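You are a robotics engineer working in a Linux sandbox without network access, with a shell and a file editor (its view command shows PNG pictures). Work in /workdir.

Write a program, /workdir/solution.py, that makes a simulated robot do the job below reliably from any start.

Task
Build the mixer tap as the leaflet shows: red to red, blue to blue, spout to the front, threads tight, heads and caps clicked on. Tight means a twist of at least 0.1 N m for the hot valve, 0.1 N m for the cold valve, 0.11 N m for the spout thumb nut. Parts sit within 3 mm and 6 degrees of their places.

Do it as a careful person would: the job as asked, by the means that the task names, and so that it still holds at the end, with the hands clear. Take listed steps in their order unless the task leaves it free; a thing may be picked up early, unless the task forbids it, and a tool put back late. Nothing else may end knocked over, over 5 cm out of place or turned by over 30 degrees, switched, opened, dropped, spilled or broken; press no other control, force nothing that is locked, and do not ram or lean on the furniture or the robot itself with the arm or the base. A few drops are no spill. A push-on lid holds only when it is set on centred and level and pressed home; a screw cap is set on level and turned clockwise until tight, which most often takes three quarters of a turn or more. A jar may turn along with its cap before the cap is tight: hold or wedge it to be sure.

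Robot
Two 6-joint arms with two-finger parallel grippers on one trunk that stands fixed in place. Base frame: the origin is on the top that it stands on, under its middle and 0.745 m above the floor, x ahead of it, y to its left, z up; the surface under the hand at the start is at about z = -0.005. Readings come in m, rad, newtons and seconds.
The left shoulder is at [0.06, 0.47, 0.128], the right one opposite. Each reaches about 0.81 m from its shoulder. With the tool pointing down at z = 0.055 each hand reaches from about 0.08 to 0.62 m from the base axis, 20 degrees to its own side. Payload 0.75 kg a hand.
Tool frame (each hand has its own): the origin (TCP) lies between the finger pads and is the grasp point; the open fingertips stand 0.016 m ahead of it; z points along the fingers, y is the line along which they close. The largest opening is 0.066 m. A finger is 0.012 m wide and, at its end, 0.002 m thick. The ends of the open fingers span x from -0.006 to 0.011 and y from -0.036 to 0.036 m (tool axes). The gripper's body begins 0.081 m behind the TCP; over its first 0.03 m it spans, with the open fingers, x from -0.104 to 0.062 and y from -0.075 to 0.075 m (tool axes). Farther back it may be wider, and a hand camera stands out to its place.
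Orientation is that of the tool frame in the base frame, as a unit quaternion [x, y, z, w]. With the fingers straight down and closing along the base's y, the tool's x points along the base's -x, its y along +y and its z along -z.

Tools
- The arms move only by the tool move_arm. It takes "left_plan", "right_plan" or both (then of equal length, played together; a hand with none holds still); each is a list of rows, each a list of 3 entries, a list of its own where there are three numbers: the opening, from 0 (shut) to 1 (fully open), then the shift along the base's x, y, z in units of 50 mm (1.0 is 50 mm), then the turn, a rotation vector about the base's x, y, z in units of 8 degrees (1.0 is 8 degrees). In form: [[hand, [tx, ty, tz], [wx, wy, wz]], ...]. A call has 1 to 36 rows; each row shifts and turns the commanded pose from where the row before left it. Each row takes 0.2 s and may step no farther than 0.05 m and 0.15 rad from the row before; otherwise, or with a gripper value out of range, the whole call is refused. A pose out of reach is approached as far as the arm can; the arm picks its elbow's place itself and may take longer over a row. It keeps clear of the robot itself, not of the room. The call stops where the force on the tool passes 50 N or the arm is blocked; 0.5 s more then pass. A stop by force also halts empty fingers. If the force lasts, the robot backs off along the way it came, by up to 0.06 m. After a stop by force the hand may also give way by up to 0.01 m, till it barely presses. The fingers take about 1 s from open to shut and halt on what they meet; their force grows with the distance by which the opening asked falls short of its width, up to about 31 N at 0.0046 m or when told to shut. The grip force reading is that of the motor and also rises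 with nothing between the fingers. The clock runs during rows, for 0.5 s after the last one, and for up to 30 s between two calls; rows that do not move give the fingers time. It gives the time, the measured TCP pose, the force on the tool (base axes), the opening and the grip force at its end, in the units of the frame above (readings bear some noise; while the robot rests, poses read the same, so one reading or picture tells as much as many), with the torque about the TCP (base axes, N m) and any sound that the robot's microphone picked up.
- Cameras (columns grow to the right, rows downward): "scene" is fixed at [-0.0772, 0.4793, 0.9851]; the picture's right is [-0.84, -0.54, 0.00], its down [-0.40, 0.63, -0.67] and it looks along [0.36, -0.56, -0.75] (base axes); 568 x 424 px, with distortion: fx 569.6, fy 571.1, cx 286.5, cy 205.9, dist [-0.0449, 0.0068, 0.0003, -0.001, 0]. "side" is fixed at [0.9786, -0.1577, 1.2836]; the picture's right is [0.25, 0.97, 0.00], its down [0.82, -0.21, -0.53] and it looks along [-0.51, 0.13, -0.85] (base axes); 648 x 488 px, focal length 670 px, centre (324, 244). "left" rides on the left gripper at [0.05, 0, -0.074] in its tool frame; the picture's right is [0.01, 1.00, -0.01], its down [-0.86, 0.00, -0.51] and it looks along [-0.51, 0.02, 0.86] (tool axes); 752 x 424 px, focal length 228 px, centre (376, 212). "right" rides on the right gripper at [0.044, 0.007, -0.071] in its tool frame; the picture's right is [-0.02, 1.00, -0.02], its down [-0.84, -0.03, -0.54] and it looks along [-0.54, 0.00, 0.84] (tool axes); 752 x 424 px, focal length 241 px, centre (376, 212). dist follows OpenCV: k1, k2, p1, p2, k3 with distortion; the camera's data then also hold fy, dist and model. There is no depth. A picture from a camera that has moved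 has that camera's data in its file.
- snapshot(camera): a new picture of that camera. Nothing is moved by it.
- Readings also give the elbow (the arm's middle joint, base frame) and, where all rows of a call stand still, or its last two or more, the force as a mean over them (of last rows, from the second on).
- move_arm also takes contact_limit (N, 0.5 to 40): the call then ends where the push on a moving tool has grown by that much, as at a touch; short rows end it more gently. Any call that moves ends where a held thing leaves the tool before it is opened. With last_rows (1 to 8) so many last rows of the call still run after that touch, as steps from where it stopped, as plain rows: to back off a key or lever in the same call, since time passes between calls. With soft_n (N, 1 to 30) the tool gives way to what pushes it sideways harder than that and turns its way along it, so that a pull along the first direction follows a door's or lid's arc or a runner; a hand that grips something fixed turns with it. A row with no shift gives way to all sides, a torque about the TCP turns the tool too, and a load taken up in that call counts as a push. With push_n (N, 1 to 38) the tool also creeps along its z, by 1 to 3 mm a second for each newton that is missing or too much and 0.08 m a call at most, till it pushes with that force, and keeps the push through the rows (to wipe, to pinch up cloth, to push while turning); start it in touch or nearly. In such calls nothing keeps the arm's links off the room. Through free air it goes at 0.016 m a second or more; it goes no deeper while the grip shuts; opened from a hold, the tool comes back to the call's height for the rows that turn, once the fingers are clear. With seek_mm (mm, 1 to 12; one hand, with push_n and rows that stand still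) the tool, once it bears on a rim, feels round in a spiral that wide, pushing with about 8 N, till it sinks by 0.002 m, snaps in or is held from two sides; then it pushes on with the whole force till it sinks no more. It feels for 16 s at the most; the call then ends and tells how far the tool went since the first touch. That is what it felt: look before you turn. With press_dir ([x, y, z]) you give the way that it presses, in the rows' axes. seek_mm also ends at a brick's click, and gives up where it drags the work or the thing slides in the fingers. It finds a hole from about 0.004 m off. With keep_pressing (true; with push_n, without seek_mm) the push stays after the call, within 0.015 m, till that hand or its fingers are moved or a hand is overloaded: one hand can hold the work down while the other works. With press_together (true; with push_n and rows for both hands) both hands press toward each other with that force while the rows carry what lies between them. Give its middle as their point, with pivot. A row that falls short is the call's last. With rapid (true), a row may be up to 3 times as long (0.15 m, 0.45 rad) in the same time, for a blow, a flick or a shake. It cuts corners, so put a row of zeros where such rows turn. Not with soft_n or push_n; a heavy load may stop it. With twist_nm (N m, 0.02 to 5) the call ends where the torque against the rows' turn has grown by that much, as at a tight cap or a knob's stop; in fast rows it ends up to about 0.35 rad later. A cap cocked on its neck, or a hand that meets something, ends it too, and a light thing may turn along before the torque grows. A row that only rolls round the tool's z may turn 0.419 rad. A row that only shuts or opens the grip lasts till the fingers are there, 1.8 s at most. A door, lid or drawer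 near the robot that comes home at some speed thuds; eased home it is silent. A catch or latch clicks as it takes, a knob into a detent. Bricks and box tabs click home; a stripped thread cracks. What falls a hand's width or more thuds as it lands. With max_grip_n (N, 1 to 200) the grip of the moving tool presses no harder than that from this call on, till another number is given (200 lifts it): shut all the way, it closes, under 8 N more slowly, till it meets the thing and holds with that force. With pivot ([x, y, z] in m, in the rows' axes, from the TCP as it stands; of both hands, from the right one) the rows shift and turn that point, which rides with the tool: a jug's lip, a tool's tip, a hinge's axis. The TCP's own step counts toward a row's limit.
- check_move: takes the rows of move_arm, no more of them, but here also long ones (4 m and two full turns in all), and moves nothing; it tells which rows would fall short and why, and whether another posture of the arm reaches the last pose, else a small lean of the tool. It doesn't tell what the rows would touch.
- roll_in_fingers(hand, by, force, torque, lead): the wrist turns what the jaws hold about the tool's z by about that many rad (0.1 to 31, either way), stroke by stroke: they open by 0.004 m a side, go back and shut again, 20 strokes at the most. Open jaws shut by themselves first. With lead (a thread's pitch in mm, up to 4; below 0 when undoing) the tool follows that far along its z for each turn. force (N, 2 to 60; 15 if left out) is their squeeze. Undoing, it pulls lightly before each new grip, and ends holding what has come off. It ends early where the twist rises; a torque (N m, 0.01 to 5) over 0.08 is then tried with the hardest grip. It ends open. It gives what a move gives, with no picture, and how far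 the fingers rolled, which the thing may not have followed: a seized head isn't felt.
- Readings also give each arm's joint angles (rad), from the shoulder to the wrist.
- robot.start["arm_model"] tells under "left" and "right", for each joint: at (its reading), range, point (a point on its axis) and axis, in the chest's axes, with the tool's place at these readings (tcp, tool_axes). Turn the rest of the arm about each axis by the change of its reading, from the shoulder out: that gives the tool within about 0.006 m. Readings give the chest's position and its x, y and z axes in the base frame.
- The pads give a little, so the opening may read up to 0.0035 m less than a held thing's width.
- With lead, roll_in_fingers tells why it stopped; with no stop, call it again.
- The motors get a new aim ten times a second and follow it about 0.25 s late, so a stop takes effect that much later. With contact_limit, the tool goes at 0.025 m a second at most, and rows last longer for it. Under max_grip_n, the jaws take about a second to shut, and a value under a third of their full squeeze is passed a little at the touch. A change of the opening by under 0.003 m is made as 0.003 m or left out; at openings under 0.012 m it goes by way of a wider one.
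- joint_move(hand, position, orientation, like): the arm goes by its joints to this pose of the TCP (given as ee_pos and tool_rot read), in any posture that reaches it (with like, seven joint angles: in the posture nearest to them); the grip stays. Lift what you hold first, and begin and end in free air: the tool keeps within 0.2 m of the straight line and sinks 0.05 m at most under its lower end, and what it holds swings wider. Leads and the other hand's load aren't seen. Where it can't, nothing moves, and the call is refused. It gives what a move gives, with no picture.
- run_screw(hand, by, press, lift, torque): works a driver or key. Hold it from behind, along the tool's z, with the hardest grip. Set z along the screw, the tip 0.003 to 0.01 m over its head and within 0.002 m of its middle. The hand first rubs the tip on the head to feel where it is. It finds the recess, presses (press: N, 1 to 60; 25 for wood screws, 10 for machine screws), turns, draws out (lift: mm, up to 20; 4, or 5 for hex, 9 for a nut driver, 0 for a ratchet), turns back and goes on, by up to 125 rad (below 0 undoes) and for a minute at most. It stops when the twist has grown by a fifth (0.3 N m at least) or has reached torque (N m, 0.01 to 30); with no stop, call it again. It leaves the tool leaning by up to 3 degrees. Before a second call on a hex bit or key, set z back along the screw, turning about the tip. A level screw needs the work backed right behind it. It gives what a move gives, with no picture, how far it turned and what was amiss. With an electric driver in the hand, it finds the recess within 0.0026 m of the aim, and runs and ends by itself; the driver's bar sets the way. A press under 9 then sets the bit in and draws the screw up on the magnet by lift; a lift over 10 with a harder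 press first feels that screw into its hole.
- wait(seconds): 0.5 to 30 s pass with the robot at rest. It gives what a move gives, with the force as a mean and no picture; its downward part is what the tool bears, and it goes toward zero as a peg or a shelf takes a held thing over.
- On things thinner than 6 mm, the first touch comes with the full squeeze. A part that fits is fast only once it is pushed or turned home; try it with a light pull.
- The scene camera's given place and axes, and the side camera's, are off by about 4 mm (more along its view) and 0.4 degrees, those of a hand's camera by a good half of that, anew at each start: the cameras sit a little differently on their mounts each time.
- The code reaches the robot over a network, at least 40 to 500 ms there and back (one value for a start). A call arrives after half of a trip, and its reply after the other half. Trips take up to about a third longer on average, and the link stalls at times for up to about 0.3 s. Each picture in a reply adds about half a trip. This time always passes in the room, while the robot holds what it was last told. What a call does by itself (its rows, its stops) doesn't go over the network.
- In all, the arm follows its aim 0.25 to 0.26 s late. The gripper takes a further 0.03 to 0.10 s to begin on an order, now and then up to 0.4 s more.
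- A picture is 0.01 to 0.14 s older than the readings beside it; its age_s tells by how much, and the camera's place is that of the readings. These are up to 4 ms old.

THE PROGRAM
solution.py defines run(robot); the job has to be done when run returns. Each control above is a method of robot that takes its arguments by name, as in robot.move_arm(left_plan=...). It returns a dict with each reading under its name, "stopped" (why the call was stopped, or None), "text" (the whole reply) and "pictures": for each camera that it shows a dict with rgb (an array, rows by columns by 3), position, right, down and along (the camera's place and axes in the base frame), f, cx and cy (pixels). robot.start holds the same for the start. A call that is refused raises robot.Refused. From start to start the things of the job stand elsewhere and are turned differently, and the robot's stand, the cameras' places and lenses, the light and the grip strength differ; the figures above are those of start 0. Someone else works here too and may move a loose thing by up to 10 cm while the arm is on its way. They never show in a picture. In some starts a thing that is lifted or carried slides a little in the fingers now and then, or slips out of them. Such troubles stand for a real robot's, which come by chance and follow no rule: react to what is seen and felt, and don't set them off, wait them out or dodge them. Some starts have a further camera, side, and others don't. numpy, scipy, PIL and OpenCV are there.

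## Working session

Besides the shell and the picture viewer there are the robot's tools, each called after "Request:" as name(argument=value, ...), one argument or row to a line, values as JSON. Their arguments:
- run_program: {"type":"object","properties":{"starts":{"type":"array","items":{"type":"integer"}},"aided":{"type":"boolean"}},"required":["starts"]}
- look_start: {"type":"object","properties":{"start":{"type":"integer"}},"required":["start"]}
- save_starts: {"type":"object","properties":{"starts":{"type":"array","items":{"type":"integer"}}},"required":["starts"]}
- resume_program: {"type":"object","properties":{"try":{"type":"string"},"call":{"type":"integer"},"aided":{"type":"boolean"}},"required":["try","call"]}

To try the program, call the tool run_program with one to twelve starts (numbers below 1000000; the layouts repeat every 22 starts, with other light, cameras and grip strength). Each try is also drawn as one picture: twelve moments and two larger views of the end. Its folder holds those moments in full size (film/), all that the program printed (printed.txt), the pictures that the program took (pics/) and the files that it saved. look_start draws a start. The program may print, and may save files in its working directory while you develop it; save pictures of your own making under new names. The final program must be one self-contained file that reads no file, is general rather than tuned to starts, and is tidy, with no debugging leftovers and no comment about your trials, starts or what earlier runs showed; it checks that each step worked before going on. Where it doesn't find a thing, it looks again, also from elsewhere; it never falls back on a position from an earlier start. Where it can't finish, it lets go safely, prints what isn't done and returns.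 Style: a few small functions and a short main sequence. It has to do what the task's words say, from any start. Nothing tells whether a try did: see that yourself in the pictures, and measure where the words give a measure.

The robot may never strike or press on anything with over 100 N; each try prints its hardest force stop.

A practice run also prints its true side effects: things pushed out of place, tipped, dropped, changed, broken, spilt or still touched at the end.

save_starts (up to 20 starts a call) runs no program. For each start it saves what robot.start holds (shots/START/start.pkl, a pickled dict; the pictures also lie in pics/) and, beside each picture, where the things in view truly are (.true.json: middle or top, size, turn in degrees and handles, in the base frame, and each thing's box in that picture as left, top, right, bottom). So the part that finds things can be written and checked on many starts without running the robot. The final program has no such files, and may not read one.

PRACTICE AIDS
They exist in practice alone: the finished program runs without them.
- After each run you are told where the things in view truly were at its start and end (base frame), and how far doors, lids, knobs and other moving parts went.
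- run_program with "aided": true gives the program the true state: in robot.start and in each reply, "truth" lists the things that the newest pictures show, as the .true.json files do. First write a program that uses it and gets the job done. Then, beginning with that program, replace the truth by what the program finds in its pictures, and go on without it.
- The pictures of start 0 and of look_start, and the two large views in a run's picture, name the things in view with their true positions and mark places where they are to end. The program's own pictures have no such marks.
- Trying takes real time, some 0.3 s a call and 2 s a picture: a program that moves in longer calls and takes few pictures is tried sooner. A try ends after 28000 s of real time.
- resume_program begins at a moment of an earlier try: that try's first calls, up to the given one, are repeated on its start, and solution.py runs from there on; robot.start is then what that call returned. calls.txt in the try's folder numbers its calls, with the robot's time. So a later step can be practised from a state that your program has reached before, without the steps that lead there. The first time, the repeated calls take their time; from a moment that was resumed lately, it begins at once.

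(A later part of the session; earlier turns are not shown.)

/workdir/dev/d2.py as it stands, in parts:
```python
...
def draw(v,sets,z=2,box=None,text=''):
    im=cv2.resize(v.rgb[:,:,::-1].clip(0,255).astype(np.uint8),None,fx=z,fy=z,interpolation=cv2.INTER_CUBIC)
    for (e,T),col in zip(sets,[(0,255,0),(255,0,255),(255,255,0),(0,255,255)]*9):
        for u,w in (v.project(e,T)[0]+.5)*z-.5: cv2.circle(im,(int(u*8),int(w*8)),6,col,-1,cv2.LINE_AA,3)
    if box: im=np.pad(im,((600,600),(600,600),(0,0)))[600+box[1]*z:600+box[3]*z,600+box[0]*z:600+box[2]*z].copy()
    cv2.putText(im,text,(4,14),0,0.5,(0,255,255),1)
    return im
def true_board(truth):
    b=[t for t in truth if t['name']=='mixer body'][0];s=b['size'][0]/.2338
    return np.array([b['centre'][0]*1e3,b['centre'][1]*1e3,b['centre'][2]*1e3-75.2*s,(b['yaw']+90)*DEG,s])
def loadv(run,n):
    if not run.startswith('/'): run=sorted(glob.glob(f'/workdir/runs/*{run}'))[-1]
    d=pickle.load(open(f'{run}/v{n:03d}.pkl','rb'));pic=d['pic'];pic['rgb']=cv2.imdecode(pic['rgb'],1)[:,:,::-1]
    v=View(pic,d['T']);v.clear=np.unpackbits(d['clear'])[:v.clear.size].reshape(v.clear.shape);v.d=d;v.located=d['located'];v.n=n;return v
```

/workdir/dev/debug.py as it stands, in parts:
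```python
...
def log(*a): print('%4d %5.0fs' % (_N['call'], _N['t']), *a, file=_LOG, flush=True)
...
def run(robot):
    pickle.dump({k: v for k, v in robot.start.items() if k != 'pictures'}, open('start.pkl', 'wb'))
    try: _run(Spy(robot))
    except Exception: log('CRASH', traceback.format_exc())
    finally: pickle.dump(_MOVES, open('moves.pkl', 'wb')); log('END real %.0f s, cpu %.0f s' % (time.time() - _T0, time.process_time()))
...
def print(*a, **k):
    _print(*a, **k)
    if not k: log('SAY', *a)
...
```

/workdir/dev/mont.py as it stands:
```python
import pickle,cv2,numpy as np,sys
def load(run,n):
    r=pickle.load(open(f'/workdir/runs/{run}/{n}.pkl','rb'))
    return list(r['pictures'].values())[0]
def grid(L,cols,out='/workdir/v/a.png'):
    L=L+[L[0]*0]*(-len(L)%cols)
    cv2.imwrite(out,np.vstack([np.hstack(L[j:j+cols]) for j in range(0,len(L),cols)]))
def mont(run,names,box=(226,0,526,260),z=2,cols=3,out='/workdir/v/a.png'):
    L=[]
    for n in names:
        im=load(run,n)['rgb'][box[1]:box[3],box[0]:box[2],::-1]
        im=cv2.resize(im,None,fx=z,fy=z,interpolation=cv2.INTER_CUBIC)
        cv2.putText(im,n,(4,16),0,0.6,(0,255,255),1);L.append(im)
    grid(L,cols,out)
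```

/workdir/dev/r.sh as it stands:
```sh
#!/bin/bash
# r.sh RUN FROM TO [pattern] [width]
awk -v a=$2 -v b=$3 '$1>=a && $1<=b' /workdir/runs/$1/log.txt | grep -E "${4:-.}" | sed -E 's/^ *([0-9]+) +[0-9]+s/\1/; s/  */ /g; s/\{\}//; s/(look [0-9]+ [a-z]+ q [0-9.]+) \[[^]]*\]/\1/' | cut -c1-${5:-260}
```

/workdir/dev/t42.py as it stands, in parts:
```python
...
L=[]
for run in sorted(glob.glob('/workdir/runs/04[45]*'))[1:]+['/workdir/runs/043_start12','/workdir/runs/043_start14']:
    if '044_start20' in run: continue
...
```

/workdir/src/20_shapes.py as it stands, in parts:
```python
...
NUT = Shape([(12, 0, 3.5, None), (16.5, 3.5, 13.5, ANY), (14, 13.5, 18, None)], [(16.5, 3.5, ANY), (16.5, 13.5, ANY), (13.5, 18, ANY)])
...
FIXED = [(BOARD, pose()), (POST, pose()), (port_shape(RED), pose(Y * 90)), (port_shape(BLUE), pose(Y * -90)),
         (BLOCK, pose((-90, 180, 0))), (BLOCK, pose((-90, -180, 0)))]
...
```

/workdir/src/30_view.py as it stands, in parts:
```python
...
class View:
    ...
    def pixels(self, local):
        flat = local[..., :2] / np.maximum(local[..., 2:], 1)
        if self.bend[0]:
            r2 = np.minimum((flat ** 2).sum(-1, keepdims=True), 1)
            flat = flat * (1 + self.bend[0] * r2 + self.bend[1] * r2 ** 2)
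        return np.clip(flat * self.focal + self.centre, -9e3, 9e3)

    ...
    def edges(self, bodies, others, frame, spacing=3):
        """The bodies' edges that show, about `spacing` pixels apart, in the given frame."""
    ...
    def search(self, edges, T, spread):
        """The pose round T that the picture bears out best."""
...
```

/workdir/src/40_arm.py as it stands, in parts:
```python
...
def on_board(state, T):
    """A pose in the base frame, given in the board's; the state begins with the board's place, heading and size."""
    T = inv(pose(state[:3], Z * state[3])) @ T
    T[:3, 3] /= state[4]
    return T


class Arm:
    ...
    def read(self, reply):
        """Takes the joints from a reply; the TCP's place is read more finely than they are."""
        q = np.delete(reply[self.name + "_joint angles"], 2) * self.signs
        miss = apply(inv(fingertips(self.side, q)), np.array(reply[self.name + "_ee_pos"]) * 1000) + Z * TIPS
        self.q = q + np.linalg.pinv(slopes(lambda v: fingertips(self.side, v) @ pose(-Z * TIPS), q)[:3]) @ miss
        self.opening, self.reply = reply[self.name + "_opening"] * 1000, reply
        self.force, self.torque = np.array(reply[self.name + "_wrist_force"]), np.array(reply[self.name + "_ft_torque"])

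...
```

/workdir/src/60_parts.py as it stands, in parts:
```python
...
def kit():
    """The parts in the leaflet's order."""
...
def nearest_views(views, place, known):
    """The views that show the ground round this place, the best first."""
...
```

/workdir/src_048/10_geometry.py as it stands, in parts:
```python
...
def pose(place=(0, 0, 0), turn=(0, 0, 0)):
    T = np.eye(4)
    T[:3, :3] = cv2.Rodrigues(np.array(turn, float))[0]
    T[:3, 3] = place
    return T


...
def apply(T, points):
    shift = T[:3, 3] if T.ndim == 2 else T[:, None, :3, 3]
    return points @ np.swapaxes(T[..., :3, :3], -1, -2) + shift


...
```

```bash
cd /workdir/dev && cat > rec.sh <<'E'
#!/bin/bash
# rec.sh RUN 'part name' : the story of one part
awk -v p="$2" '$0~"PLAN "p{on=1} on{print} $0~"(DONE|FAILED) "p{exit}' /workdir/runs/$1/log.txt | grep -E "${3:-SAY|TRUE|FOUND|DONE|FAILED}" | sed -E 's/^ *([0-9]+) +[0-9]+s/\1/; s/  */ /g; s/'"$2"':? ?//; s/ foot [-0-9.]+//; s/(cost [0-9.inf]+)[0-9. inf]* (left|right)/\1 \2/; s/(look [0-9]+) .*/\1/' | uniq | cut -c1-${4:-150}
E
chmod +x rec.sh; for a in "48 cold" "49 hot" "50 hot" "52 cold"; do set -- $a; echo "== $1"; ./rec.sh 049_start$1 "$2 seal" | awk '{k=$0; sub(/^[0-9]+ /,"",k); if ($2=="TRUE" && k==t) next; if ($2=="TRUE") t=k; print}' | head -26; done
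```

```text
== 48
219 SAY TEST DROP [-93.7 -91.1 146.1]
223 TRUE [-100.9 -105. 57.8] tilt 22 yaw 164
223 SAY it left the fingers
263 FOUND [-98.9 -101.0 8.0 lean 0.0 to 37]
263 TRUE [-88.3 -86.3 11.6] tilt 30 yaw 163
267 SAY it is not where it should be
306 FOUND [5.7 -94.8 94.3 lean 20.2 to -46]
352 SAY the bare port shows
392 FOUND [-0.3 -89.2 92.9 lean 6.2 to 131]
392 TRUE [-88.3 -87.4 11.6] tilt 30 yaw 163
439 SAY the bare port shows
480 FOUND [-99.5 -101.0 7.8 lean 0.0 to -96]
480 TRUE [-88.3 -87.4 11.6] tilt 30 yaw 162
504 TRUE [-54.3 -85.6 19.8] tilt 90 yaw -72
515 SAY the fingers missed it
535 SAY the fingers missed it
583 FOUND [-51.5 -78.6 10.5 lean 30.5 to 169]
583 SAY no hand can get at it
624 FOUND [-52.7 -100.5 10.2 lean 31.8 to 91]
639 TRUE [-54.2 -84.6 19.8] tilt 90 yaw -72
639 SAY the fingers missed it
646 TRUE [-54.9 -85.2 19.8] tilt 90 yaw -72
646 SAY no hand can get at it
650 FAILED 
== 49
74 SAY TEST DROP [-101.8 91.7 58.6]
76 TRUE [-98.1 105.8 11.3] tilt 33 yaw -12
76 SAY it left the fingers
116 FOUND [-102.6 99.9 7.5 lean 0.1 to -141]
116 TRUE [-115.8 94.7 11.3] tilt 30 yaw -52
139 TRUE [-128.7 75.2 18.6] tilt 90 yaw -43
139 SAY it is not where it should be
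182 FOUND [5.8 95.4 94.0 lean 21.6 to 53]
233 SAY the bare port shows
271 FOUND [-127.9 72.4 9.3 lean 42.5 to -28]
275 SAY it is not where it should be
317 FOUND [-126.1 70.8 7.8 lean 34.9 to -31]
323 SAY it is not where it should be
362 FOUND [-5.1 93.1 90.4 lean 7.6 to 131]
377 SAY the fingers missed it
420 FOUND [-101.3 97.7 8.7 lean 0.1 to -135]
420 TRUE [-127.4 77.4 18.6] tilt 90 yaw -44
426 SAY it is not where it should be
464 FOUND [-127.2 71.9 8.7 lean 38.4 to -32]
469 SAY it is not where it should be
513 FOUND [3.5 96.7 92.4 lean 21.0 to 60]
531 SAY the fingers missed it
538 FAILED 
== 50
83 SAY TEST DROP [-13.1 86.6 130.1]
85 TRUE [-99. 105.8 54.7] tilt 31 yaw 189
85 SAY it left the fingers
123 FOUND [-100.5 101.1 10.9 lean 30.1 to 57]
123 TRUE [87.9 31.1 18.5] tilt 104 yaw 201
127 SAY it is not where it should be
169 FOUND [-99.9 98.6 5.7 lean 0.0 to -123]
169 TRUE [-101.1 -100.5 9.7] tilt 0 yaw 10
178 TRUE [87.9 31.1 18.5] tilt 104 yaw 201
178 SAY it is not where it should be
218 FOUND [94.3 25.3 8.7 lean 30.7 to 35]
221 SAY it is not where it should be
265 FOUND [-234.8 484.2 -2.1 lean 25.8 to 108]
265 SAY no hand can get at it
306 FOUND [6.5 93.2 93.7 lean 18.9 to 22]
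361 SAY the bare port shows
400 FOUND [93.8 26.0 8.6 lean 25.6 to 34]
400 TRUE [87.8 30.1 18.5] tilt 104 yaw 201
406 TRUE [87.9 31.1 18.5] tilt 104 yaw 204
406 SAY it is not where it should be
448 FOUND [-122.0 289.5 0.0 lean 0.0 to 0]
448 TRUE [89.6 28.9 18.5] tilt 110 yaw 208
455 SAY it is not where it should be
495 FOUND [-100.8 100.8 11.0 lean 32.0 to 73]
495 TRUE [-101.2 -101.5 9.7] tilt 0 yaw 10
507 SAY the fingers missed it
== 52
203 SAY TEST DROP [-22.9 -84.7 139.4]
207 TRUE [-100.2 -109.2 55.6] tilt 28 yaw 162
207 SAY it left the fingers
250 FOUND [-98.7 -99.9 5.8 lean 0.2 to -105]
250 TRUE [ 0.4 89.6 95.8] tilt 0 yaw -11
254 SAY it is not where it should be
296 FOUND [-97.4 -99.3 7.6 lean 0.0 to 22]
301 SAY it is not where it should be
344 FOUND [6.7 -94.4 93.6 lean 19.8 to -38]
397 SAY the bare port shows
438 FOUND [6.5 -94.8 94.4 lean 22.3 to -46]
450 SAY the fingers missed it
469 SAY the fingers missed it
514 FOUND [-99.3 -101.7 7.1 lean 0.1 to -102]
559 SAY the fingers missed it
583 SAY the fingers missed it
611 SAY the fingers missed it
618 FAILED 
```

```bash
cd /workdir/dev && f(){ echo "== $1 $2"; ./rec.sh 049_start$1 "$2" "SAY|TRUE|FOUND|DONE|FAILED|PRESS" 70 | awk '{k=$0; sub(/^[0-9]+ /,"",k); if ($2=="TRUE" && k==t) next; if ($2=="TRUE") t=k; print}' | sed 's/SAY it is not where it should be/lost/; s/SAY the fingers missed it/missed/; s/SAY //; s/ yaw.*//' | grep -v "left the" | head -${3:-22} | tr '\n' ';'; echo; }; f 48 "cold valve" 8; f 48 "thumb nut" 8; f 49 "cold head"; f 50 "hot shroud"; f 50 "hot head"; f 50 "cold head"; f 51 "cold head" 30; for s in 48 49 50 51 52 53; do f $s spout 18; done
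```

```text
== 48 cold valve
939 TEST DROP [ 31.6 -328.4 223. ];946 TRUE [ 35.8 -356.7 43.4] tilt 105;988 TRUE [ -56.8 -648. 1.4] tilt 105;988 it is nowhere to be seen;1030 it is nowhere to be seen;1073 it is nowhere to be seen;1116 it is nowhere to be seen;1160 FOUND [-2.8 -84.7 87.1 lean 31.3 to 77];
== 48 thumb nut
1835 TEST DROP [ -86.2 -335. 36. ];1837 TRUE [ -89.5 -333.1 -2.7] tilt 0;1881 FOUND [-111.9 -345.5 -11.5 lean 0.0 to 50];1881 TRUE [-111.4 -343.8 -2.7] tilt 0;1911 TRUE [ -0. 0. 151.1] tilt 0;1942 TRUE [-932.8 -74.5 -752.3] tilt 111;1947 TRUE [-2004.8 -180.5 -753.4] tilt 90;1947 lost;
== 49 cold head
1332 TEST DROP [ 23.1 -103.8 200.3];1336 TRUE [ 81.4 -166.9 54.6] tilt 1;1377 FOUND [264.2 -285.0 -7.7 lean 18.8 to 1];1377 TRUE [ 280.1 -280.1 4.1] tilt 180;1380 lost;1424 FOUND [251.3 -298.7 15.4 lean 103.0 to 45];1430 lost;1473 FOUND [280.4 -283.5 -14.8 lean 0.0 to 114];1516 TRUE [ 59.7 -88.6 19.6] tilt 23;1553 PRESS -31.5 F 47 thud;1588 PRESS -31.9 F 46 thud;1588 it did not click home;1600 TRUE [ 60.8 -87.5 19.6] tilt 22;1600 lost;1642 FOUND [54.6 -88.3 4.2 lean 21.1 to -0];1676 TRUE [ 2.1 -210.1 16.5] tilt 0;1710 TRUE [ 0. -89.6 143.2] tilt 0;1726 PRESS 1.9 F 12 snap;1726 DONE ;
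== 50 hot shroud
1090 TEST DROP [ 53.8 143.9 193.8];1094 TRUE [ 98.6 229. 52.7] tilt 1;1134 FOUND [148.3 165.2 -3.3 lean 20.3 to 4];1134 TRUE [-65.8 235.5 21.4] tilt 90;1302 TRUE [-61.8 235.7 21.4] tilt 90;1302 lost;1341 FOUND [165.2 255.2 -9.1 lean 0.1 to 1];1421 TRUE [-61.7 236.7 21.4] tilt 90;1421 lost;1461 FOUND [-72.1 68.6 1.8 lean 0.1 to -98];1465 lost;1508 FOUND [85.3 -155.6 -0.2 lean 0.0 to -139];1508 TRUE [ 84.1 -154.4 10.6] tilt 0;1512 TRUE [-61.7 236.7 21.4] tilt 90;1512 lost;1555 FOUND [-56.0 234.3 10.8 lean 32.0 to -179];1570 missed;1613 FOUND [-48.9 235.9 21.9 lean 89.8 to 92];1613 TRUE [-48.8 247.1 21.4] tilt 90;1652 TRUE [118.3 358.4 -1.1] tilt 180;1832 TRUE [ 0.5 89.5 141.7] tilt 179;1832 it does not go in;
== 50 hot head
2332 lost;2372 FOUND [-66.1 71.7 1.3 lean 21.8 to -175];2380 lost;2424 FOUND [-66.0 72.9 1.4 lean 18.6 to -180];2443 TEST DROP [-11.1 99.2 182.6];2489 FOUND [-67.6 102.1 1.4 lean 19.2 to -3];2493 lost;2538 FOUND [-67.7 102.6 0.4 lean 19.3 to -4];2547 lost;2589 it is nowhere to be seen;2635 FOUND [-105.9 83.3 22.6 lean 97.0 to 180];2642 lost;2684 FOUND [4.8 93.0 127.2 lean 11.5 to 78];2698 missed;2727 missed;2734 FAILED ;
== 50 cold head
2754 TEST DROP [ -21.3 -140.7 195.9];2801 FOUND [-14.2 -221.3 1.5 lean 18.1 to 92];2807 lost;2850 FOUND [-14.2 -216.0 0.8 lean 0.0 to 77];2855 lost;2898 FOUND [-14.5 -215.6 0.9 lean 0.0 to 99];2903 lost;2945 FOUND [-14.1 -215.6 0.3 lean 0.0 to 99];3015 PRESS -32.2 F 44 thud;3047 PRESS -32.3 F 46 thud;3047 it did not click home;3059 lost;3102 FOUND [-50.3 -71.8 6.7 lean 31.5 to 178];3191 PRESS 0.9 F 12 snap;3191 DONE ;
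== 51 cold head
1049 TEST DROP [ 0.4 -88.8 185. ];1051 TRUE [111. 146.4 55.6] tilt 1;1095 FOUND [-247.8 -94.2 -10.6 lean 17.5 to -174];1100 lost;1144 FOUND [-255.0 -91.9 -13.9 lean 0.0 to 112];1151 lost;1193 FOUND [-255.9 -92.0 -14.0 lean 0.1 to 116];1199 lost;1243 FOUND [-243.2 -94.2 -0.1 lean 45.2 to 180];1258 missed;1277 TRUE [-257.9 -97.2 3.8] tilt 180;1277 missed;1325 it is nowhere to be seen;1367 FOUND [-251.8 -85.9 -12.7 lean 0.1 to 137];1380 TRUE [-247.8 -94.2 47.8] tilt 180;1380 it has turned in the fingers;1398 lost;1439 FOUND [59.0 -244.9 1.9 lean 18.4 to 94];1439 TRUE [ 59.6 -238.9 15.5] tilt 180;1447 lost;1451 FAILED ;
== 48 spout
1736 TEST DROP [ 64.1 69.2 206.2];1740 TEST DROOP;1746 TRUE [-109.4 17.6 249.5] tilt 95;1746 it has turned in the fingers;1816 TRUE [-69.2 0.2 125.4] tilt 2;1822 DONE ;
== 49 spout
2040 TEST DROP [ 94.2 66.9 288.7];2044 TEST DROOP;2050 TRUE [-88.6 15.4 241. ] tilt 108;2050 it has turned in the fingers;2082 lost;2123 FOUND [-0.4 -203.9 4.1 lean 8.5 to -125];2123 TRUE [ -75.2 -224.5 20.6] tilt 171;2129 lost;2171 FOUND [2.2 -204.1 1.2 lean 15.3 to -155];2210 TRUE [-69. -4.1 98.9] tilt 178;2216 DONE ;
== 50 spout
3342 TEST DROP [101.2 67.9 58.4];3387 FOUND [77.7 49.3 18.6 lean 92.4 to -12];3393 lost;3434 FOUND [-149.8 -312.7 11.8 lean 84.1 to -6];3438 lost;3481 FOUND [96.1 -83.1 17.9 lean 94.2 to 22];3481 no hand can get at it;3523 FOUND [84.9 -103.9 19.6 lean 81.2 to 24];3529 something is in the hand's way;3594 lost;3636 FOUND [-74.9 97.0 17.7 lean 91.4 to 1];3636 no hand can get at it;3677 FOUND [-21.5 -158.2 16.4 lean 91.6 to -62];3681 lost;3722 FOUND [-19.0 -174.7 18.0 lean 89.8 to -59];3758 TRUE [-191.9 -113.9 24.3] tilt 17;3758 stopped in row 3 (right hand): the force on the tool passed i;3774 stopped in row 3 (right hand): the force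 on the tool passed i;
== 51 spout
1664 TEST DROP [-74.1 -2.7 296.2];1668 TEST DROOP;1671 TRUE [-111.9 22.6 249.3] tilt 108;1671 it has turned in the fingers;1696 TRUE [ 21.7 248.5 20.4] tilt 170;1696 lost;1737 FOUND [87.8 257.3 3.7 lean 11.2 to -17];1782 TRUE [51.2 46.6 98.7] tilt 178;1782 lost;1823 FOUND [-2.0 -1.1 96.1 lean 4.6 to 32];1828 its tube is not to be seen;1841 its tube is not to be seen;1854 lost;1896 FOUND [0.3 0.0 95.5 lean 0.7 to 24];1899 its tube is not to be seen;1913 its tube is not to be seen;1925 its tube is not to be seen;1932 FAILED ;
== 52 spout
1671 TEST DROP [ 87.7 65.9 279. ];1678 TRUE [99.1 -4.2 76.2] tilt 1;1719 FOUND [136.0 36.4 14.7 lean 98.6 to -18];1719 TRUE [155.9 -10.1 9.4] tilt 138;1719 no hand can get at it;1763 FOUND [-104.6 105.4 6.9 lean 11.2 to 117];1770 lost;1811 FOUND [-87.0 161.9 18.0 lean 90.0 to -90];1818 lost;1857 FOUND [176.3 -84.7 5.4 lean 87.1 to 174];1864 stopped in row 7 (right hand): the arm was blocked (hand on s;1871 no hand can get at it;1917 FOUND [137.9 39.7 5.8 lean 78.5 to -19];1917 no hand can get at it;1959 FOUND [124.9 42.2 17.9 lean 64.6 to 1];1967 lost;2007 FOUND [176.4 -75.9 7.6 lean 72.2 to 170];2053 TRUE [ 47.5 -200.2 13.3] tilt 90;
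== 53 spout
1412 TEST DROP [99.7 64.9 56.4];1416 TEST DROOP;1417 TRUE [100.1 0.7 41.5] tilt 30;1417 it has turned in the fingers;1482 TRUE [-69.5 -1.2 124.7] tilt 2;1488 DONE ;
```

```bash
cd /workdir/runs && for r in 034_start4 039_start9 043_start11 043_start8 045_start20; do echo "== $r"; grep -B3 -A40 -m1 "left the tool" $r/log.txt | grep -E "grip 0|left the tool|inspect|TRUE|FOUND" | sed -E 's/  */ /g; s/inspect .* (open)/inspect \1/; s/; the comm.*//' | cut -c1-120 | head -6; done; cd ../dev; for s in 48 49 50; do python3 - <<E
import pickle,numpy as np,glob
np.set_printoptions(precision=0,suppress=True,linewidth=200)
last=None
for f in sorted(glob.glob('../runs/049_start$s/v*.pkl')):
    s=pickle.load(open(f,'rb'))['state'][[0,1,3]]*(1,1,57)
    if last is None or np.abs(s-last)[:2].max()>6: print(f[-7:-4],s,end=' ')
    last=s
print()
E
done
```

```text
== 034_start4
 297 448s grip 0.0 {'max_grip_n': 200} -> 28.2 32.8 tool [ 58.9 -337.7 -4.9] scale 0.973
 298 450s ! move_arm stopped in row 6 (right hand): the held thing left the tool
 300 451s inspect open 0.0 at [35.6 -341.2 52.4 lean 105.7 to 8]
 300 451s TRUE hot valve [ 0.1 89.4 113.1] foot 83.4 tilt 0 yaw 179.0 {}
 300 451s TRUE cold valve [ 53.5 -337.8 1.4] foot -28.4 tilt 105 yaw -77.0 {}
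 315 474s grip 0.0 {'max_grip_n': 200} -> 40.7 33.0 tool [-19.3 173. 1.7] scale 0.974
== 039_start9
 205 283s grip 0.0 {'max_grip_n': 200} -> 4.6 33.0 tool [-91.8 -95.9 20.4] scale 0.947
 207 286s inspect open 4.6 at [-104.9 -101.6 54.9 lean 32.2 to -171]
 209 290s ! joint_move ['stopped (right hand): the held thing left the tool
 210 292s inspect open 0.0 at [-29.0 -97.8 118.2 lean 8.9 to 149]
 210 292s TRUE cold seal [-104.6 -101.9 56.2] foot 54.1 tilt 31 yaw 193
 246 340s FOUND cold seal [-56.2 -144.0 1.6 lean 0.2 to 158]
== 043_start11
1236 1690s grip 0.0 {'max_grip_n': 200} -> 34.2 32.8 tool [ 110.5 -243.3 3.1] scale 1.032
1237 1693s ! move_arm ['stopped in row 9 (right hand): the held thing left the tool
1238 1694s inspect open 0.0 at [107.9 -244.9 44.3 lean 0.6 to -122]
1238 1694s TRUE thumb nut [ 109.8 -242.5 9.5] foot 0.3 tilt 0 yaw -59
1279 1744s FOUND thumb nut [29.5 289.9 18.8 lean 100.9 to 89]
1279 1744s TRUE thumb nut [ 107.8 -243.4 9.5] foot 0.3 tilt 0 yaw -59
== 043_start8
 958 1302s ! joint_move ['stopped (right hand): the held thing left the tool
== 045_start20
 773 1146s inspect open 48.7 at [77.2 157.0 41.0 lean 0.0 to 78]
 775 1153s ! move_arm ['stopped in row 14 (left hand): the held thing left the tool
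 778 1157s inspect open 0.0 at [-1.6 -89.4 179.6 lean 0.3 to -4]
 778 1157s TRUE cold head [ 76.2 153.4 57. ] foot 41.2 tilt 0 yaw 171
 819 1210s TRUE cold head [169.4 46.8 4.3] foot -11.5 tilt 0 yaw 177
 860 1272s TRUE cold head [169.4 46.8 4.3] foot -11.5 tilt 0 yaw 177
001 [320. -53.   4.] 129 [335. -59.   7.] 383 [352. -64.   9.] 402 [369. -52.  12.] 
001 [338. -52.   1.] 006 [345. -46.   2.] 
001 [243. -72.   6.] 604 [180.  -9.  -4.] 
```

```bash
cd /workdir/dev && ./r.sh 049_start48 1895 1948 . 200 | head -32
```

```text
1896 look 345 right q 0.67 tool [-110.2 -347.2 37.5]
1896 inspect [-2.9 0.0 -3.0 lean 0.2 to -166] -> [-2.6 0.1 -2.7 lean 0.2 to -174] q 0.55 0.54 open 31.9 at [-112.0 -345.2 34.7 lean 0.3 to -170]
1901 look 346 right q 0.72 tool [ 1.5 2.9 186.2]
1901 inspect [-2.6 0.1 -2.7 lean 0.2 to -174] -> [-2.5 0.3 -3.1 lean 0.1 to -176] q 0.61 0.59 open 31.9 at [-0.4 1.4 183.1 lean 0.1 to -92]
1903 creep -0.2 0.7 1.4 | 0.0 -0.3 -1.5
1904 look 347 right q 0.71 tool [ 1.7 1.3 154.4]
1904 inspect [-2.5 0.3 -3.1 lean 0.1 to -176] -> [-2.4 0.2 -3.2 lean 0.1 to -176] q 0.71 0.58 open 31.9 at [-0.2 -0.2 151.3 lean 0.9 to 55]
1905 creep -0.2 -0.2 3.2 | -0.1 -0.0 -0.6
1907 sink -0.1 -0.0 5.4 | 0.0 -0.1 2.1 | -0.3 0.1 0.1
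1909 grip 47.9  -> 47.8 0.0 tool [ 1.3 1.4 145.2] scale 0.973
1911 look 348 right q 0.74 tool [ 0.4 1.6 191.6]
1911 sight [-0.3 0.1 142.2 lean 0.8 to 52] -> [-4.8 -2.6 150.2 lean 4.8 to 54] q 0.63 thumb nut
1911 TRUE thumb nut [ -0. 0. 151.1] foot 141.9 tilt 0 yaw 25
1911 PLAN thumb nut [-4.8 -2.6 142.2 lean 4.8 to 54] cost 0.8 right hand [-2.5 0.0 -3.0 lean 0.0 to 180] q [1. 0.5 1.1 0.1 1.6 0.1] to [0.0 0.0 142.1 lean 0.0 to 0] 1.6s
1914 look 349 right q 0.70 tool [ -2.2 -1.3 198.7]
1914 sight [-4.8 -2.6 142.2 lean 4.8 to 54] -> [-3.7 -2.1 142.8 lean 4.8 to 54] q 0.49 thumb nut
1916 look 350 right q 0.70 tool [ -2.4 -0.1 173.2]
1916 sight [-3.7 -2.1 142.8 lean 4.8 to 54] -> [-3.6 -1.7 143.2 lean 4.8 to 54] q 0.48 thumb nut
1920 creep -1.5 1.9 8.6 | -0.3 0.2 5.4 | 0.6 0.1 2.5 | 0.0 -0.2 -0.3
1922 grip 0.0 {'max_grip_n': 200} -> 31.9 32.8 tool [ -1.8 -1.6 146.1] scale 0.973
1924 look 351 right q 0.72 tool [ -2.1 -2.7 191. ]
1924 inspect [-1.1 -0.0 -3.1 lean 0.5 to 153] -> [8.8 -0.0 -10.5 lean 0.8 to 12] q 0.47 0.58 open 31.9 at [3.5 2.6 179.7 lean 6.4 to 52]
1928 look 352 right q 0.65 tool [ -6.5 -5.8 189.4]
1928 inspect [8.8 -0.0 -10.5 lean 0.8 to 12] -> [9.1 0.1 -11.1 lean 0.8 to 11] q 0.56 0.58 open 31.9 at [-0.1 0.8 178.4 lean 0.5 to 38]
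1932 creep 0.8 -0.7 6.5 | 1.4 -0.2 5.4 | 0.1 -0.3 1.2 | 0.2 -0.2 -0.1
1933 look 353 right q 0.64 tool [ -6.6 -6.8 163.9]
1933 inspect [9.1 0.1 -11.1 lean 0.8 to 11] -> [9.1 0.0 -11.3 lean 0.8 to 11] q 0.64 0.54 open 31.9 at [-0.1 -0.3 152.8 lean 0.3 to 118]
1936 creep -0.1 -0.3 4.7 | 0.0 -0.6 1.3 | -0.6 0.2 0.2 | -0.4 0.2 0.2
1938 sink -0.3 0.3 6.3 | 0.0 0.8 2.8 | -0.2 0.6 -0.3
1940 grip 47.9  -> 47.8 0.1 tool [ -6.9 -6.2 152.9] scale 0.973
1941 ! move_arm ['heard: thud, thud']
1942 look 354 right q 0.67 tool [ -8.1 -6.5 195.6]
```

```bash
cd /workdir/dev && cat > v.py <<'E'
from d2 import *
# v.py run:view:x,y,z[:part] ... : crops round board points, 80 mm wide; view as "N+" takes the best two of N..N+9
L=[];K=kit()
for a in sys.argv[1:]:
    run,n,p,*i=a.split(':');p=np.array(eval(p),float);run=run if '_' in run else '049_start'+run
    V=[loadv(run,int(n))] if n[-1]!='+' else nearest_views([loadv(run,k) for k in range(int(n[:-1]),int(n[:-1])+10)],p,FIXED)[:2]
    for v in V:
        l=apply(inv(v.T),p);u,w=v.pixels(l).astype(int);h=int(v.focal[0]*42/l[2]);z=max(2,round(125/h))
        T=v.d['poses'][int(i[0])] if i else None
        L.append(cv2.resize(draw(v,[(v.edges([(K[int(i[0])].shape,T)],FIXED,pose(),4),pose())] if T is not None else [],z,(u-h,w-h,u+h,w+h),'%s:%d'%(run[-2:],v.n)),(250,250),interpolation=cv2.INTER_AREA))
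grid(L,min(6,len(L)))
E
n(){ grep -E "^ *[0-9]+ .* look" ../runs/049_start$1/log.txt | awk -v c=$2 '$1<=c{n=$4} END{print n}'; }
python3 v.py 48:348:0,0,151:12 48:349:0,0,151:12 48:351:0,0,196:12 48:$(n 48 267):-88,-86,11 48:$(($(n 48 306)-9))+:-88,-86,11 \
 48:$(($(n 48 583)-9))+:-54,-86,19 49:$(($(n 49 271)-9))+:-128,75,18 49:$(n 49 275):-128,75,18 50:$(n 50 221):88,31,18 \
 49:$(($(n 49 1377)-9))+:280,-280,4 49:$(n 49 1380):280,-280,4 50:$(($(n 50 2850)-9))+:-14,-216,15 50:$(n 50 2855):-14,-216,15 \
 50:$(($(n 50 1134)-9))+:-65,235,21 50:$(($(n 50 1134)-9))+:148,165,5 50:$(n 50 1652):118,358,0 50:$(n 50 1625):-49,247,21
```

```text
(no output)
```

View /workdir/v/a.png

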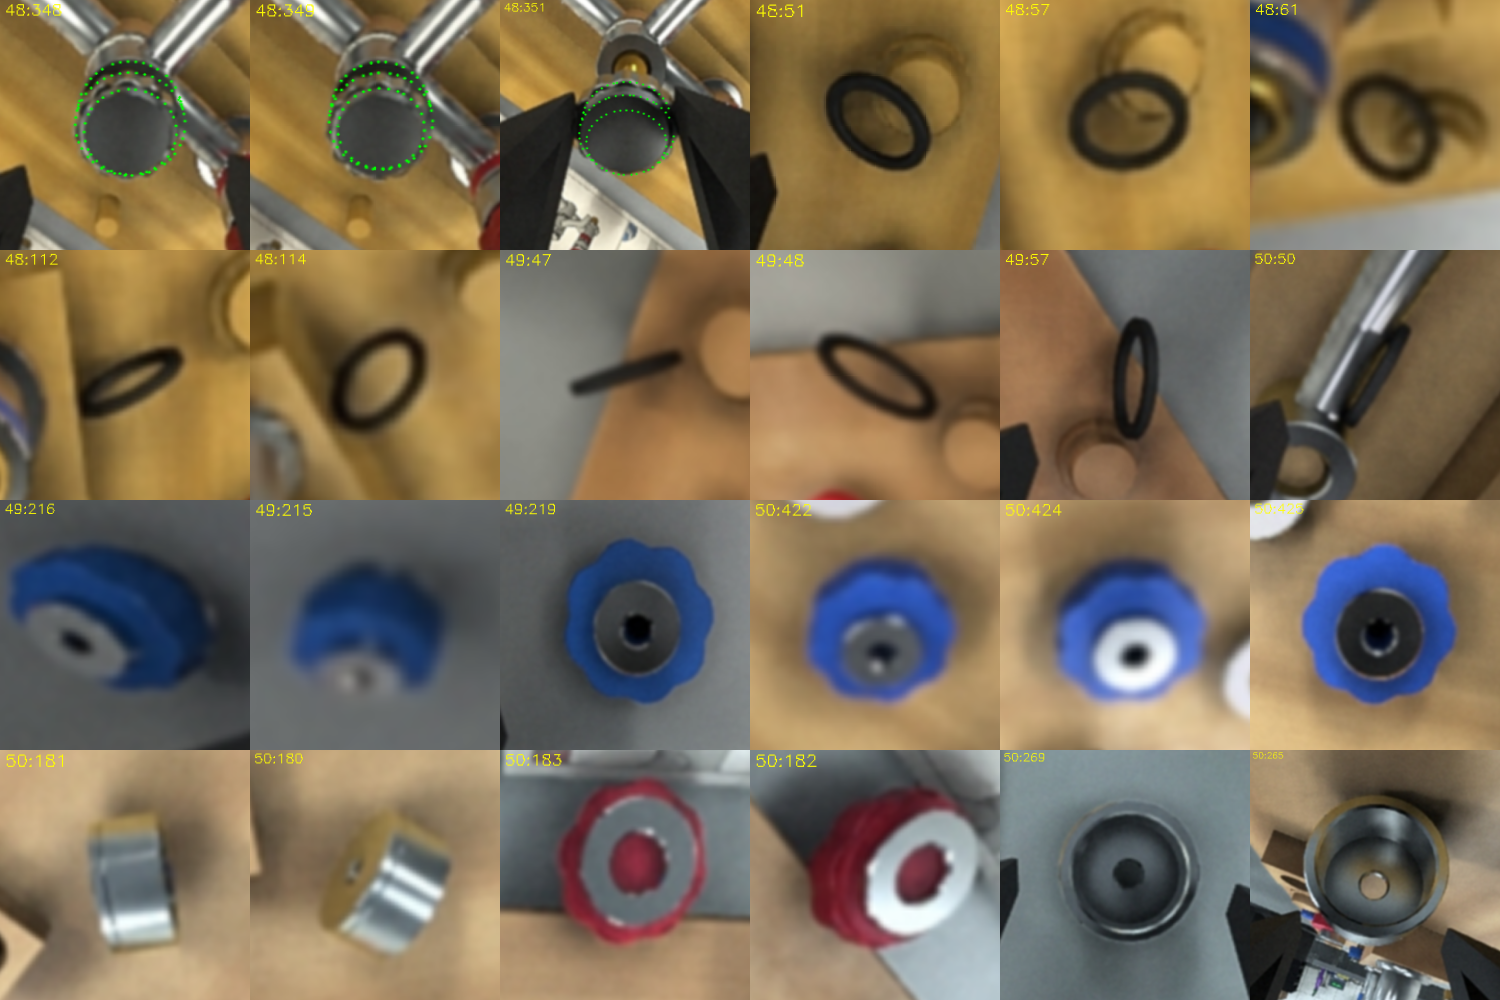

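```bash
cd /workdir/runs && python3 - <<'E'
import glob,re,collections,numpy as np
S=collections.defaultdict(list);I=collections.defaultdict(list)
num=r'\[([-\d.]+) ([-\d.]+) ([-\d.]+) lean ([\d.]+)'
for r in sorted(glob.glob('04[5-9]*')):
    L=open(r+'/log.txt').read().split('\n');part=''
    for i,l in enumerate(L):
        m=re.search(r'PLAN (?:hot |cold )?([a-z ]+) \[',l)
        if m: part=m.group(1)
        P=np.array(re.findall(num,l),float)
        if len(P)<2 or 'look' not in L[i-1]: continue
        tag=r[1:3]+'_'+r[9:]+':'+L[i-1].split()[3];d=P[1]-P[0]
        if ' sight ' in l and P[0,2]>80 and 'grip' in L[i-2]: S[part].append((round(np.hypot(*d[:2]),1),round(d[2],1),tag))
        if ' inspect ' in l: I[part].append((round(np.linalg.norm(d[:3]),1),tag))
for D in (S,I):
  for k,v in D.items(): v.sort();print(k,len(v),'median',v[len(v)//2][0],'dz %.1f'%np.median([x[1] for x in v]) if D is S else '',*['%s %s'%(x[0],x[-1]) for x in v[::-1][:6]],sep=' | ')
E
```

```text
seal | 45 | median | 1.0 | dz -1.8 | 2.5 45_24:19 | 2.3 49_50:123 | 2.3 48_47:19 | 2.2 47_22:19 | 2.1 45_22:46 | 2.0 49_52:86
valve | 46 | median | 0.7 | dz 0.0 | 3.6 49_49:139 | 3.3 47_37:63 | 1.8 45_26:62 | 1.5 47_22:63 | 1.4 48_39:63 | 1.3 48_42:49
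shroud | 44 | median | 0.6 | dz -0.6 | 2.5 48_40:82 | 2.4 49_49:197 | 2.3 49_50:314 | 1.7 47_29:80 | 1.6 49_51:116 | 1.4 47_31:78
head | 48 | median | 0.8 | dz 0.1 | 6.0 49_49:251 | 4.7 49_50:458 | 2.7 49_50:400 | 2.7 49_50:453 | 2.4 49_49:246 | 1.8 49_49:275
cap | 39 | median | 1.0 | dz 2.2 | 2.3 49_52:214 | 2.0 45_25:161 | 1.6 49_49:303 | 1.6 49_51:255 | 1.5 45_24:114 | 1.4 45_24:106
bearing | 22 | median | 1.1 | dz -1.7 | 1.9 49_49:324 | 1.7 47_32:123 | 1.5 49_52:230 | 1.3 47_31:122 | 1.3 47_28:123 | 1.3 49_48:313
spout | 23 | median | 0.9 | dz -0.7 | 5.2 49_51:304 | 2.6 49_51:317 | 2.5 49_49:362 | 2.4 49_51:302 | 2.1 45_27:182 | 1.9 48_40:126
thumb nut | 19 | median | 0.4 | dz -0.4 | 5.2 49_48:348 | 4.6 49_53:229 | 3.4 45_26:146 | 2.6 47_32:136 | 1.8 47_29:137 | 1.0 49_53:235
seal | 132 | median | 0.3 |  | 5.6 48_47:16 | 5.4 45_20:16 | 2.9 48_43:31 | 2.6 49_48:40 | 2.5 48_42:31 | 2.5 47_31:16
valve | 146 | median | 0.5 |  | 3.9 48_47:81 | 2.8 47_31:43 | 2.5 47_29:43 | 2.3 45_27:97 | 2.1 48_39:61 | 1.9 48_39:60
shroud | 179 | median | 0.2 |  | 9.6 49_50:298 | 6.3 49_50:267 | 4.0 49_50:197 | 3.4 49_50:312 | 2.5 49_50:215 | 1.9 49_49:195
head | 160 | median | 0.2 |  | 26.0 49_50:450 | 20.9 49_49:243 | 5.0 48_40:86 | 4.7 48_47:109 | 4.0 49_51:140 | 3.9 45_25:114
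cap | 146 | median | 0.2 |  | 5.2 45_25:122 | 4.6 45_25:137 | 3.7 45_25:150 | 2.7 47_22:108 | 2.3 49_51:233 | 2.2 49_52:219
bearing | 67 | median | 0.2 |  | 5.3 49_49:321 | 3.0 49_52:227 | 1.7 48_23:124 | 1.6 48_43:134 | 1.2 47_31:119 | 1.1 49_49:308
spout | 110 | median | 0.3 |  | 40.2 49_50:556 | 12.2 49_53:218 | 8.4 49_50:595 | 7.2 49_49:359 | 6.2 49_48:320 | 6.2 48_40:123
thumb nut | 60 | median | 0.2 |  | 12.4 49_48:351 | 1.1 45_25:179 | 1.0 48_39:145 | 1.0 47_31:132 | 1.0 47_22:138 | 0.9 49_53:226
```

```bash
cd /workdir/dev && cat > t68.py <<'E'
from d2 import *
L=[]
def crop(run,n,T=None):
    v=loadv(run,n);T=v.d['poses'][12] if T is None else T;l=apply(inv(v.T)@T,Z*9);u,w=v.pixels(l).astype(int);h=int(v.focal[0]*28/l[2]);z=round(185/h)
    for on in (0,1): L.append(cv2.resize(draw(v,[(v.edges([(NUT,T)],[],pose(),4),pose())]*on,z,(u-h,w-h,u+h,w+h),run[-2:]+':%d'%n),(370,370),interpolation=cv2.INTER_AREA))
S=pose(Z*141.9)
crop('049_start48',348,S);crop('049_start53',229,S);crop('049_start48',346);crop('047_start31',132);crop('043_start14',57);crop('048_start39',143)
grid(L,4)
E
python3 t68.py
```

```text
(no output)
```

View /workdir/v/a.png

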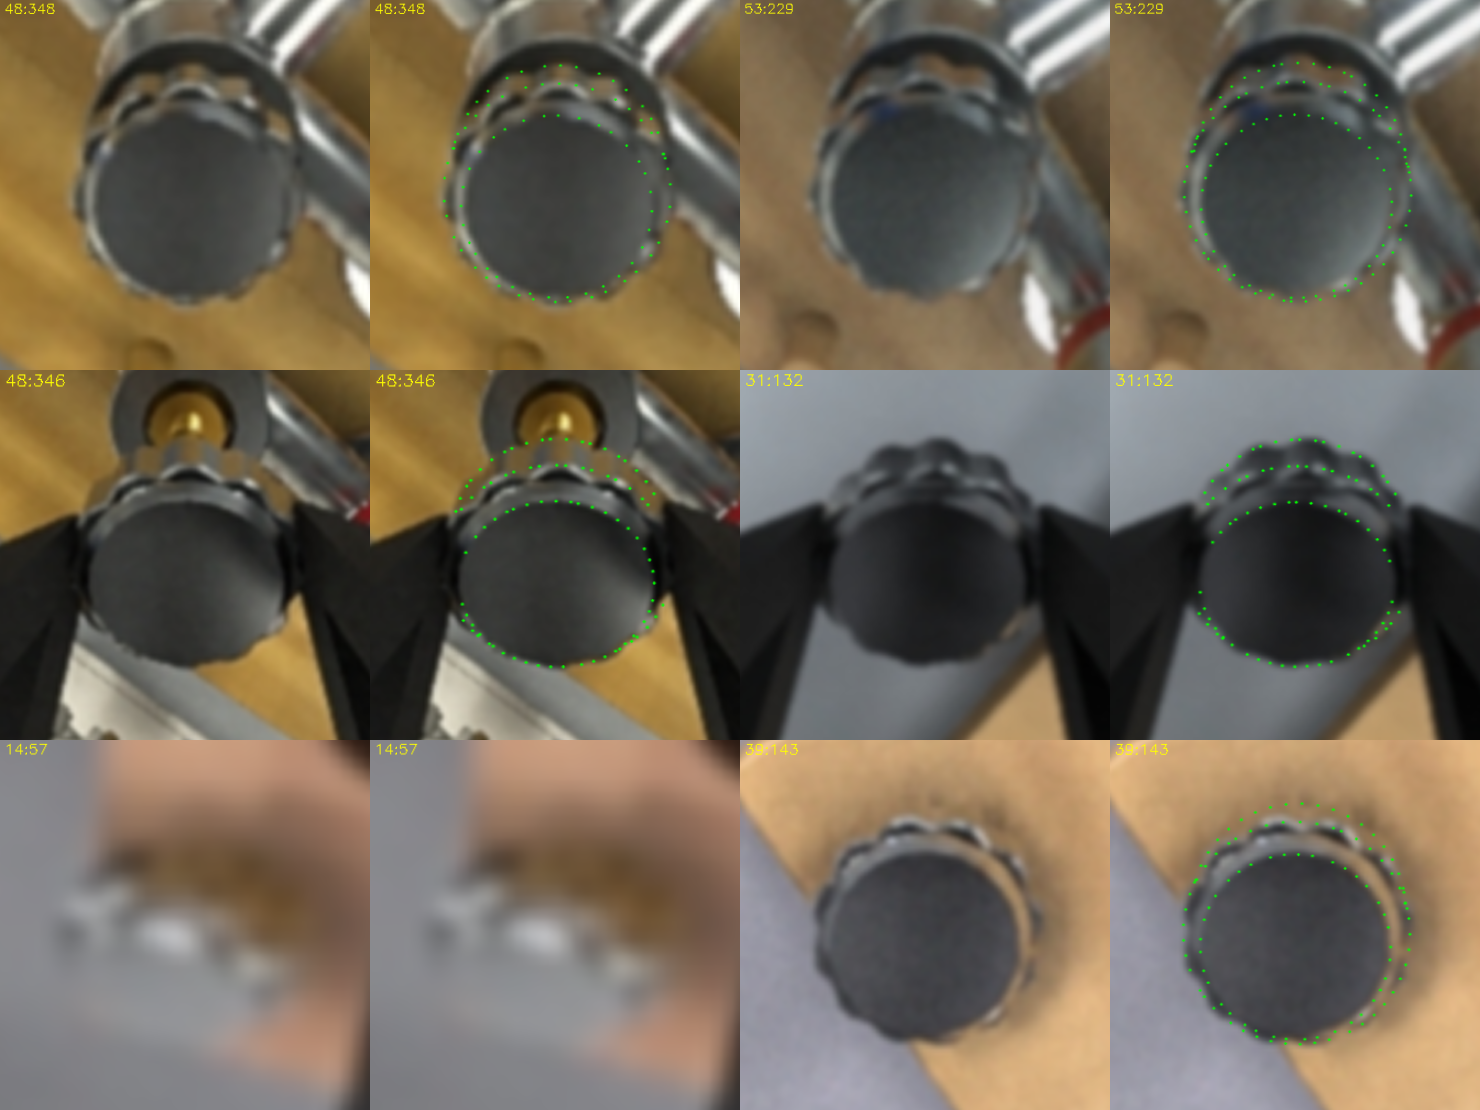

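```bash
cd /workdir/dev && cat > t69.py <<'E'
# collects the recorded searches with their truth
from d2 import *
import re
np.set_printoptions(precision=0);K=kit();cases=[]
for run in sorted(glob.glob('/workdir/runs/04[5-9]_*')+glob.glob('/workdir/runs/05*')):
    L=open(run+'/log.txt').read().split('\n');looks=[];epoch=0;E={};S=[];last={}
    for l in L:
        w=l.split()
        if len(w)<4: continue
        if w[2]=='look': looks.append(int(w[3]));E.setdefault(epoch,[]).append(looks[-1])
        if w[2]=='creep' or 'DROP' in l: epoch+=1
        if w[2]=='IDENT' and len(looks)>12: last[int(w[0])]=(int(w[0]),[i for i,p in enumerate(K) if ' '+p.name+' ' in l][0],looks[-1],epoch)
    truth={}
    for call,i,n,e in last.values():
        if (i,e) not in truth:
            C=[];D={m:pickle.load(open(run+'/v%03d.pkl'%m,'rb')) for m in E[e]};tb=None
            for m,d in D.items():
                try: tb=true_board(d['truth'])
                except: pass
            for m,d in D.items():
                for t in d['truth'] or []:
                    if m>n-10 and t['name'].endswith(K[i].name.split()[-1]) and (not K[i].colour or t['name'][:3]==K[i].name[:3]):
                        c=on_board(tb,pose(np.array(t['centre'])*1e3))[:3,3]
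                        o=D[n]['poses'][i^1] if i in(0,1,4,5) else None
                        if o is None or norm(c[:2]-o[:2,3])>12: C.append((c,t['tilt']))
            truth[i,e]=dict(run=run.split('/')[-1],part=i,truth=C[-1] if C else None,searches=[],close=[m for m,d in D.items() if d['tool'][2,3]<170 and m>n-10])
            cases.append(truth[i,e])
        truth[i,e]['searches'].append((call,n))
pickle.dump(cases,open('cases.pkl','wb'))
for k,c in enumerate(cases): print(k,c['run'][1:3]+'_'+c['run'][9:],K[c['part']].name,c['truth'] and '%s %s'%c['truth'],c['searches'][0],len(c['searches']),len(c['close']),end='\n' if k%2 else '   ||   ')
E
python3 t69.py | sed 's/  */ /g'
```

```text
0 45_20 cold head [169. 47. 4.] 0 (819, 103) 7 0 || 1 45_22 hot seal [-144. 98. -2.] 26 (120, 25) 1 2
2 45_22 hot valve [166. 193. 10.] 62 (351, 62) 8 3 || 3 45_25 cold valve [ 156. -254. 9.] 62 (570, 76) 1 2
4 45_26 hot head [-12. 183. 17.] 0 (813, 95) 1 2 || 5 45_27 cold seal [ -2. -83. 97.] 15 (264, 44) 4 6
6 45_27 hot valve [-50. 167. 12.] 105 (487, 94) 1 2 || 7 48_39 cold cap [-102. -5. 8.] 0 (994, 121) 1 2
8 48_42 spout [143. 89. 9.] 90 (1113, 143) 8 0 || 9 48_47 hot valve [-141. 176. 4.] 91 (302, 52) 2 3
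10 49_48 hot seal [ 3. 93. 98.] 11 (130, 26) 1 2 || 11 49_48 cold seal [-88. -86. 12.] 30 (263, 50) 2 3
12 49_48 cold seal [-88. -87. 12.] 30 (392, 79) 1 2 || 13 49_48 cold seal [-88. -87. 12.] 30 (480, 97) 1 2
14 49_48 cold seal [-54. -85. 20.] 90 (583, 116) 2 2 || 15 49_48 hot valve [-127. 241. 13.] 105 (709, 141) 1 2
16 49_48 cold valve [ -57. -648. 1.] 105 (988, 170) 8 3 || 17 49_48 hot head [245. 432. 13.] 90 (1399, 260) 1 2
18 49_48 hot cap [-61. 13. 9.] 0 (1548, 287) 1 2 || 19 49_48 bearing [ -51. -261. 11.] 0 (1669, 307) 1 2
20 49_48 thumb nut [-111. -344. -3.] 0 (1881, 342) 1 2 || 21 49_48 thumb nut [-2005. -181. -753.] 90 (1989, 366) 2 3
22 49_48 thumb nut [-2025. -66. -753.] 90 (2165, 396) 1 2 || 23 49_49 hot seal [-116. 95. 11.] 30 (116, 25) 1 2
24 49_49 hot seal [-129. 75. 19.] 90 (182, 38) 1 2 || 25 49_49 hot seal [-129. 75. 19.] 90 (271, 56) 3 4
26 49_49 hot seal [-127. 77. 19.] 90 (420, 91) 3 4 || 27 49_49 cold valve [ 0. -90. 117.] 0 (960, 162) 1 2
28 49_49 hot shroud [ 22. 147. 11.] 0 (1184, 185) 1 2 || 29 49_49 cold head [ 280. -280. 4.] 180 (1377, 218) 3 4
30 49_49 cold head [ 61. -88. 20.] 22 (1642, 263) 1 2 || 31 49_49 hot cap [-78. 37. 7.] 0 (1782, 289) 1 2
32 49_49 bearing [ -23. -219. 2.] 0 (1965, 318) 1 2 || 33 49_49 spout [ -75. -225. 21.] 171 (2123, 343) 2 4
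34 49_50 hot seal [88. 31. 18.] 104 (123, 26) 5 6 || 35 49_50 hot seal [90. 29. 18.] 110 (400, 88) 3 5
36 49_50 hot valve [-170. 237. 1.] 105 (668, 143) 1 2 || 37 49_50 hot shroud [-66. 236. 21.] 90 (1134, 188) 1 2
38 49_50 hot shroud [-62. 236. 21.] 90 (1341, 212) 1 2 || 39 49_50 hot shroud [ 33. -207. 11.] 0 (1461, 228) 3 4
40 49_50 hot shroud [-49. 247. 21.] 90 (1613, 263) 1 2 || 41 49_50 hot head None (2372, 325) 2 4
42 49_50 hot head None (2489, 350) 5 5 || 43 49_50 cold head None (2801, 413) 4 6
44 49_50 cold head None (3102, 470) 1 2 || 45 49_50 cold cap None (3256, 497) 1 0
46 49_50 spout None (3387, 517) 4 7 || 47 49_50 spout None (3636, 570) 3 3
48 49_51 hot seal [-55. 96. 2.] 0 (124, 26) 1 2 || 49 49_51 cold shroud [ 8. -341. -1.] 0 (871, 110) 1 2
50 49_51 hot head [ 71. 110. 16.] 0 (968, 129) 1 2 || 51 49_51 cold head None (1095, 150) 4 7
52 49_51 cold head None (1325, 201) 2 2 || 53 49_51 cold head [ 60. -239. 16.] 180 (1439, 228) 1 4
54 49_51 hot cap [-151. 16. -1.] 90 (1518, 243) 1 2 || 55 49_51 spout [ 22. 249. 20.] 170 (1737, 283) 1 2
56 49_51 spout [51. 47. 99.] 178 (1823, 300) 2 6 || 57 49_52 cold seal [-392. -296. -10.] 180 (250, 43) 3 4
58 49_52 cold seal [-392. -296. -10.] 180 (438, 83) 1 2 || 59 49_52 cold seal [-392. -296. -10.] 180 (514, 99) 1 2
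60 49_52 hot shroud [ -8. 172. 11.] 0 (1115, 155) 1 2 || 61 49_52 cold head [ 72. 160. 16.] 0 (1368, 187) 1 2
62 49_52 cold head [ 65. 163. 16.] 0 (1433, 200) 1 2 || 63 49_52 spout [156. -10. 9.] 138 (1719, 243) 7 8
64 49_53 hot seal [-100. 102. 13.] 15 (118, 25) 1 2 || 65 49_53 cold seal [ 1. -90. 98.] 5 (304, 58) 1 2
66 49_53 hot valve [-63. 212. 21.] 62 (420, 79) 1 2 || 67 49_53 cold valve [ 55. -299. 13.] 105 (696, 108) 1 2
68 49_53 hot head [-51. 275. 16.] 0 (1059, 149) 1 2 || 69 49_53 cold head [101. 181. 16.] 0 (1172, 170) 1 2
70 49_53 cold cap [ -1. -90. 157.] 0 (1336, 199) 1 0 || 
```

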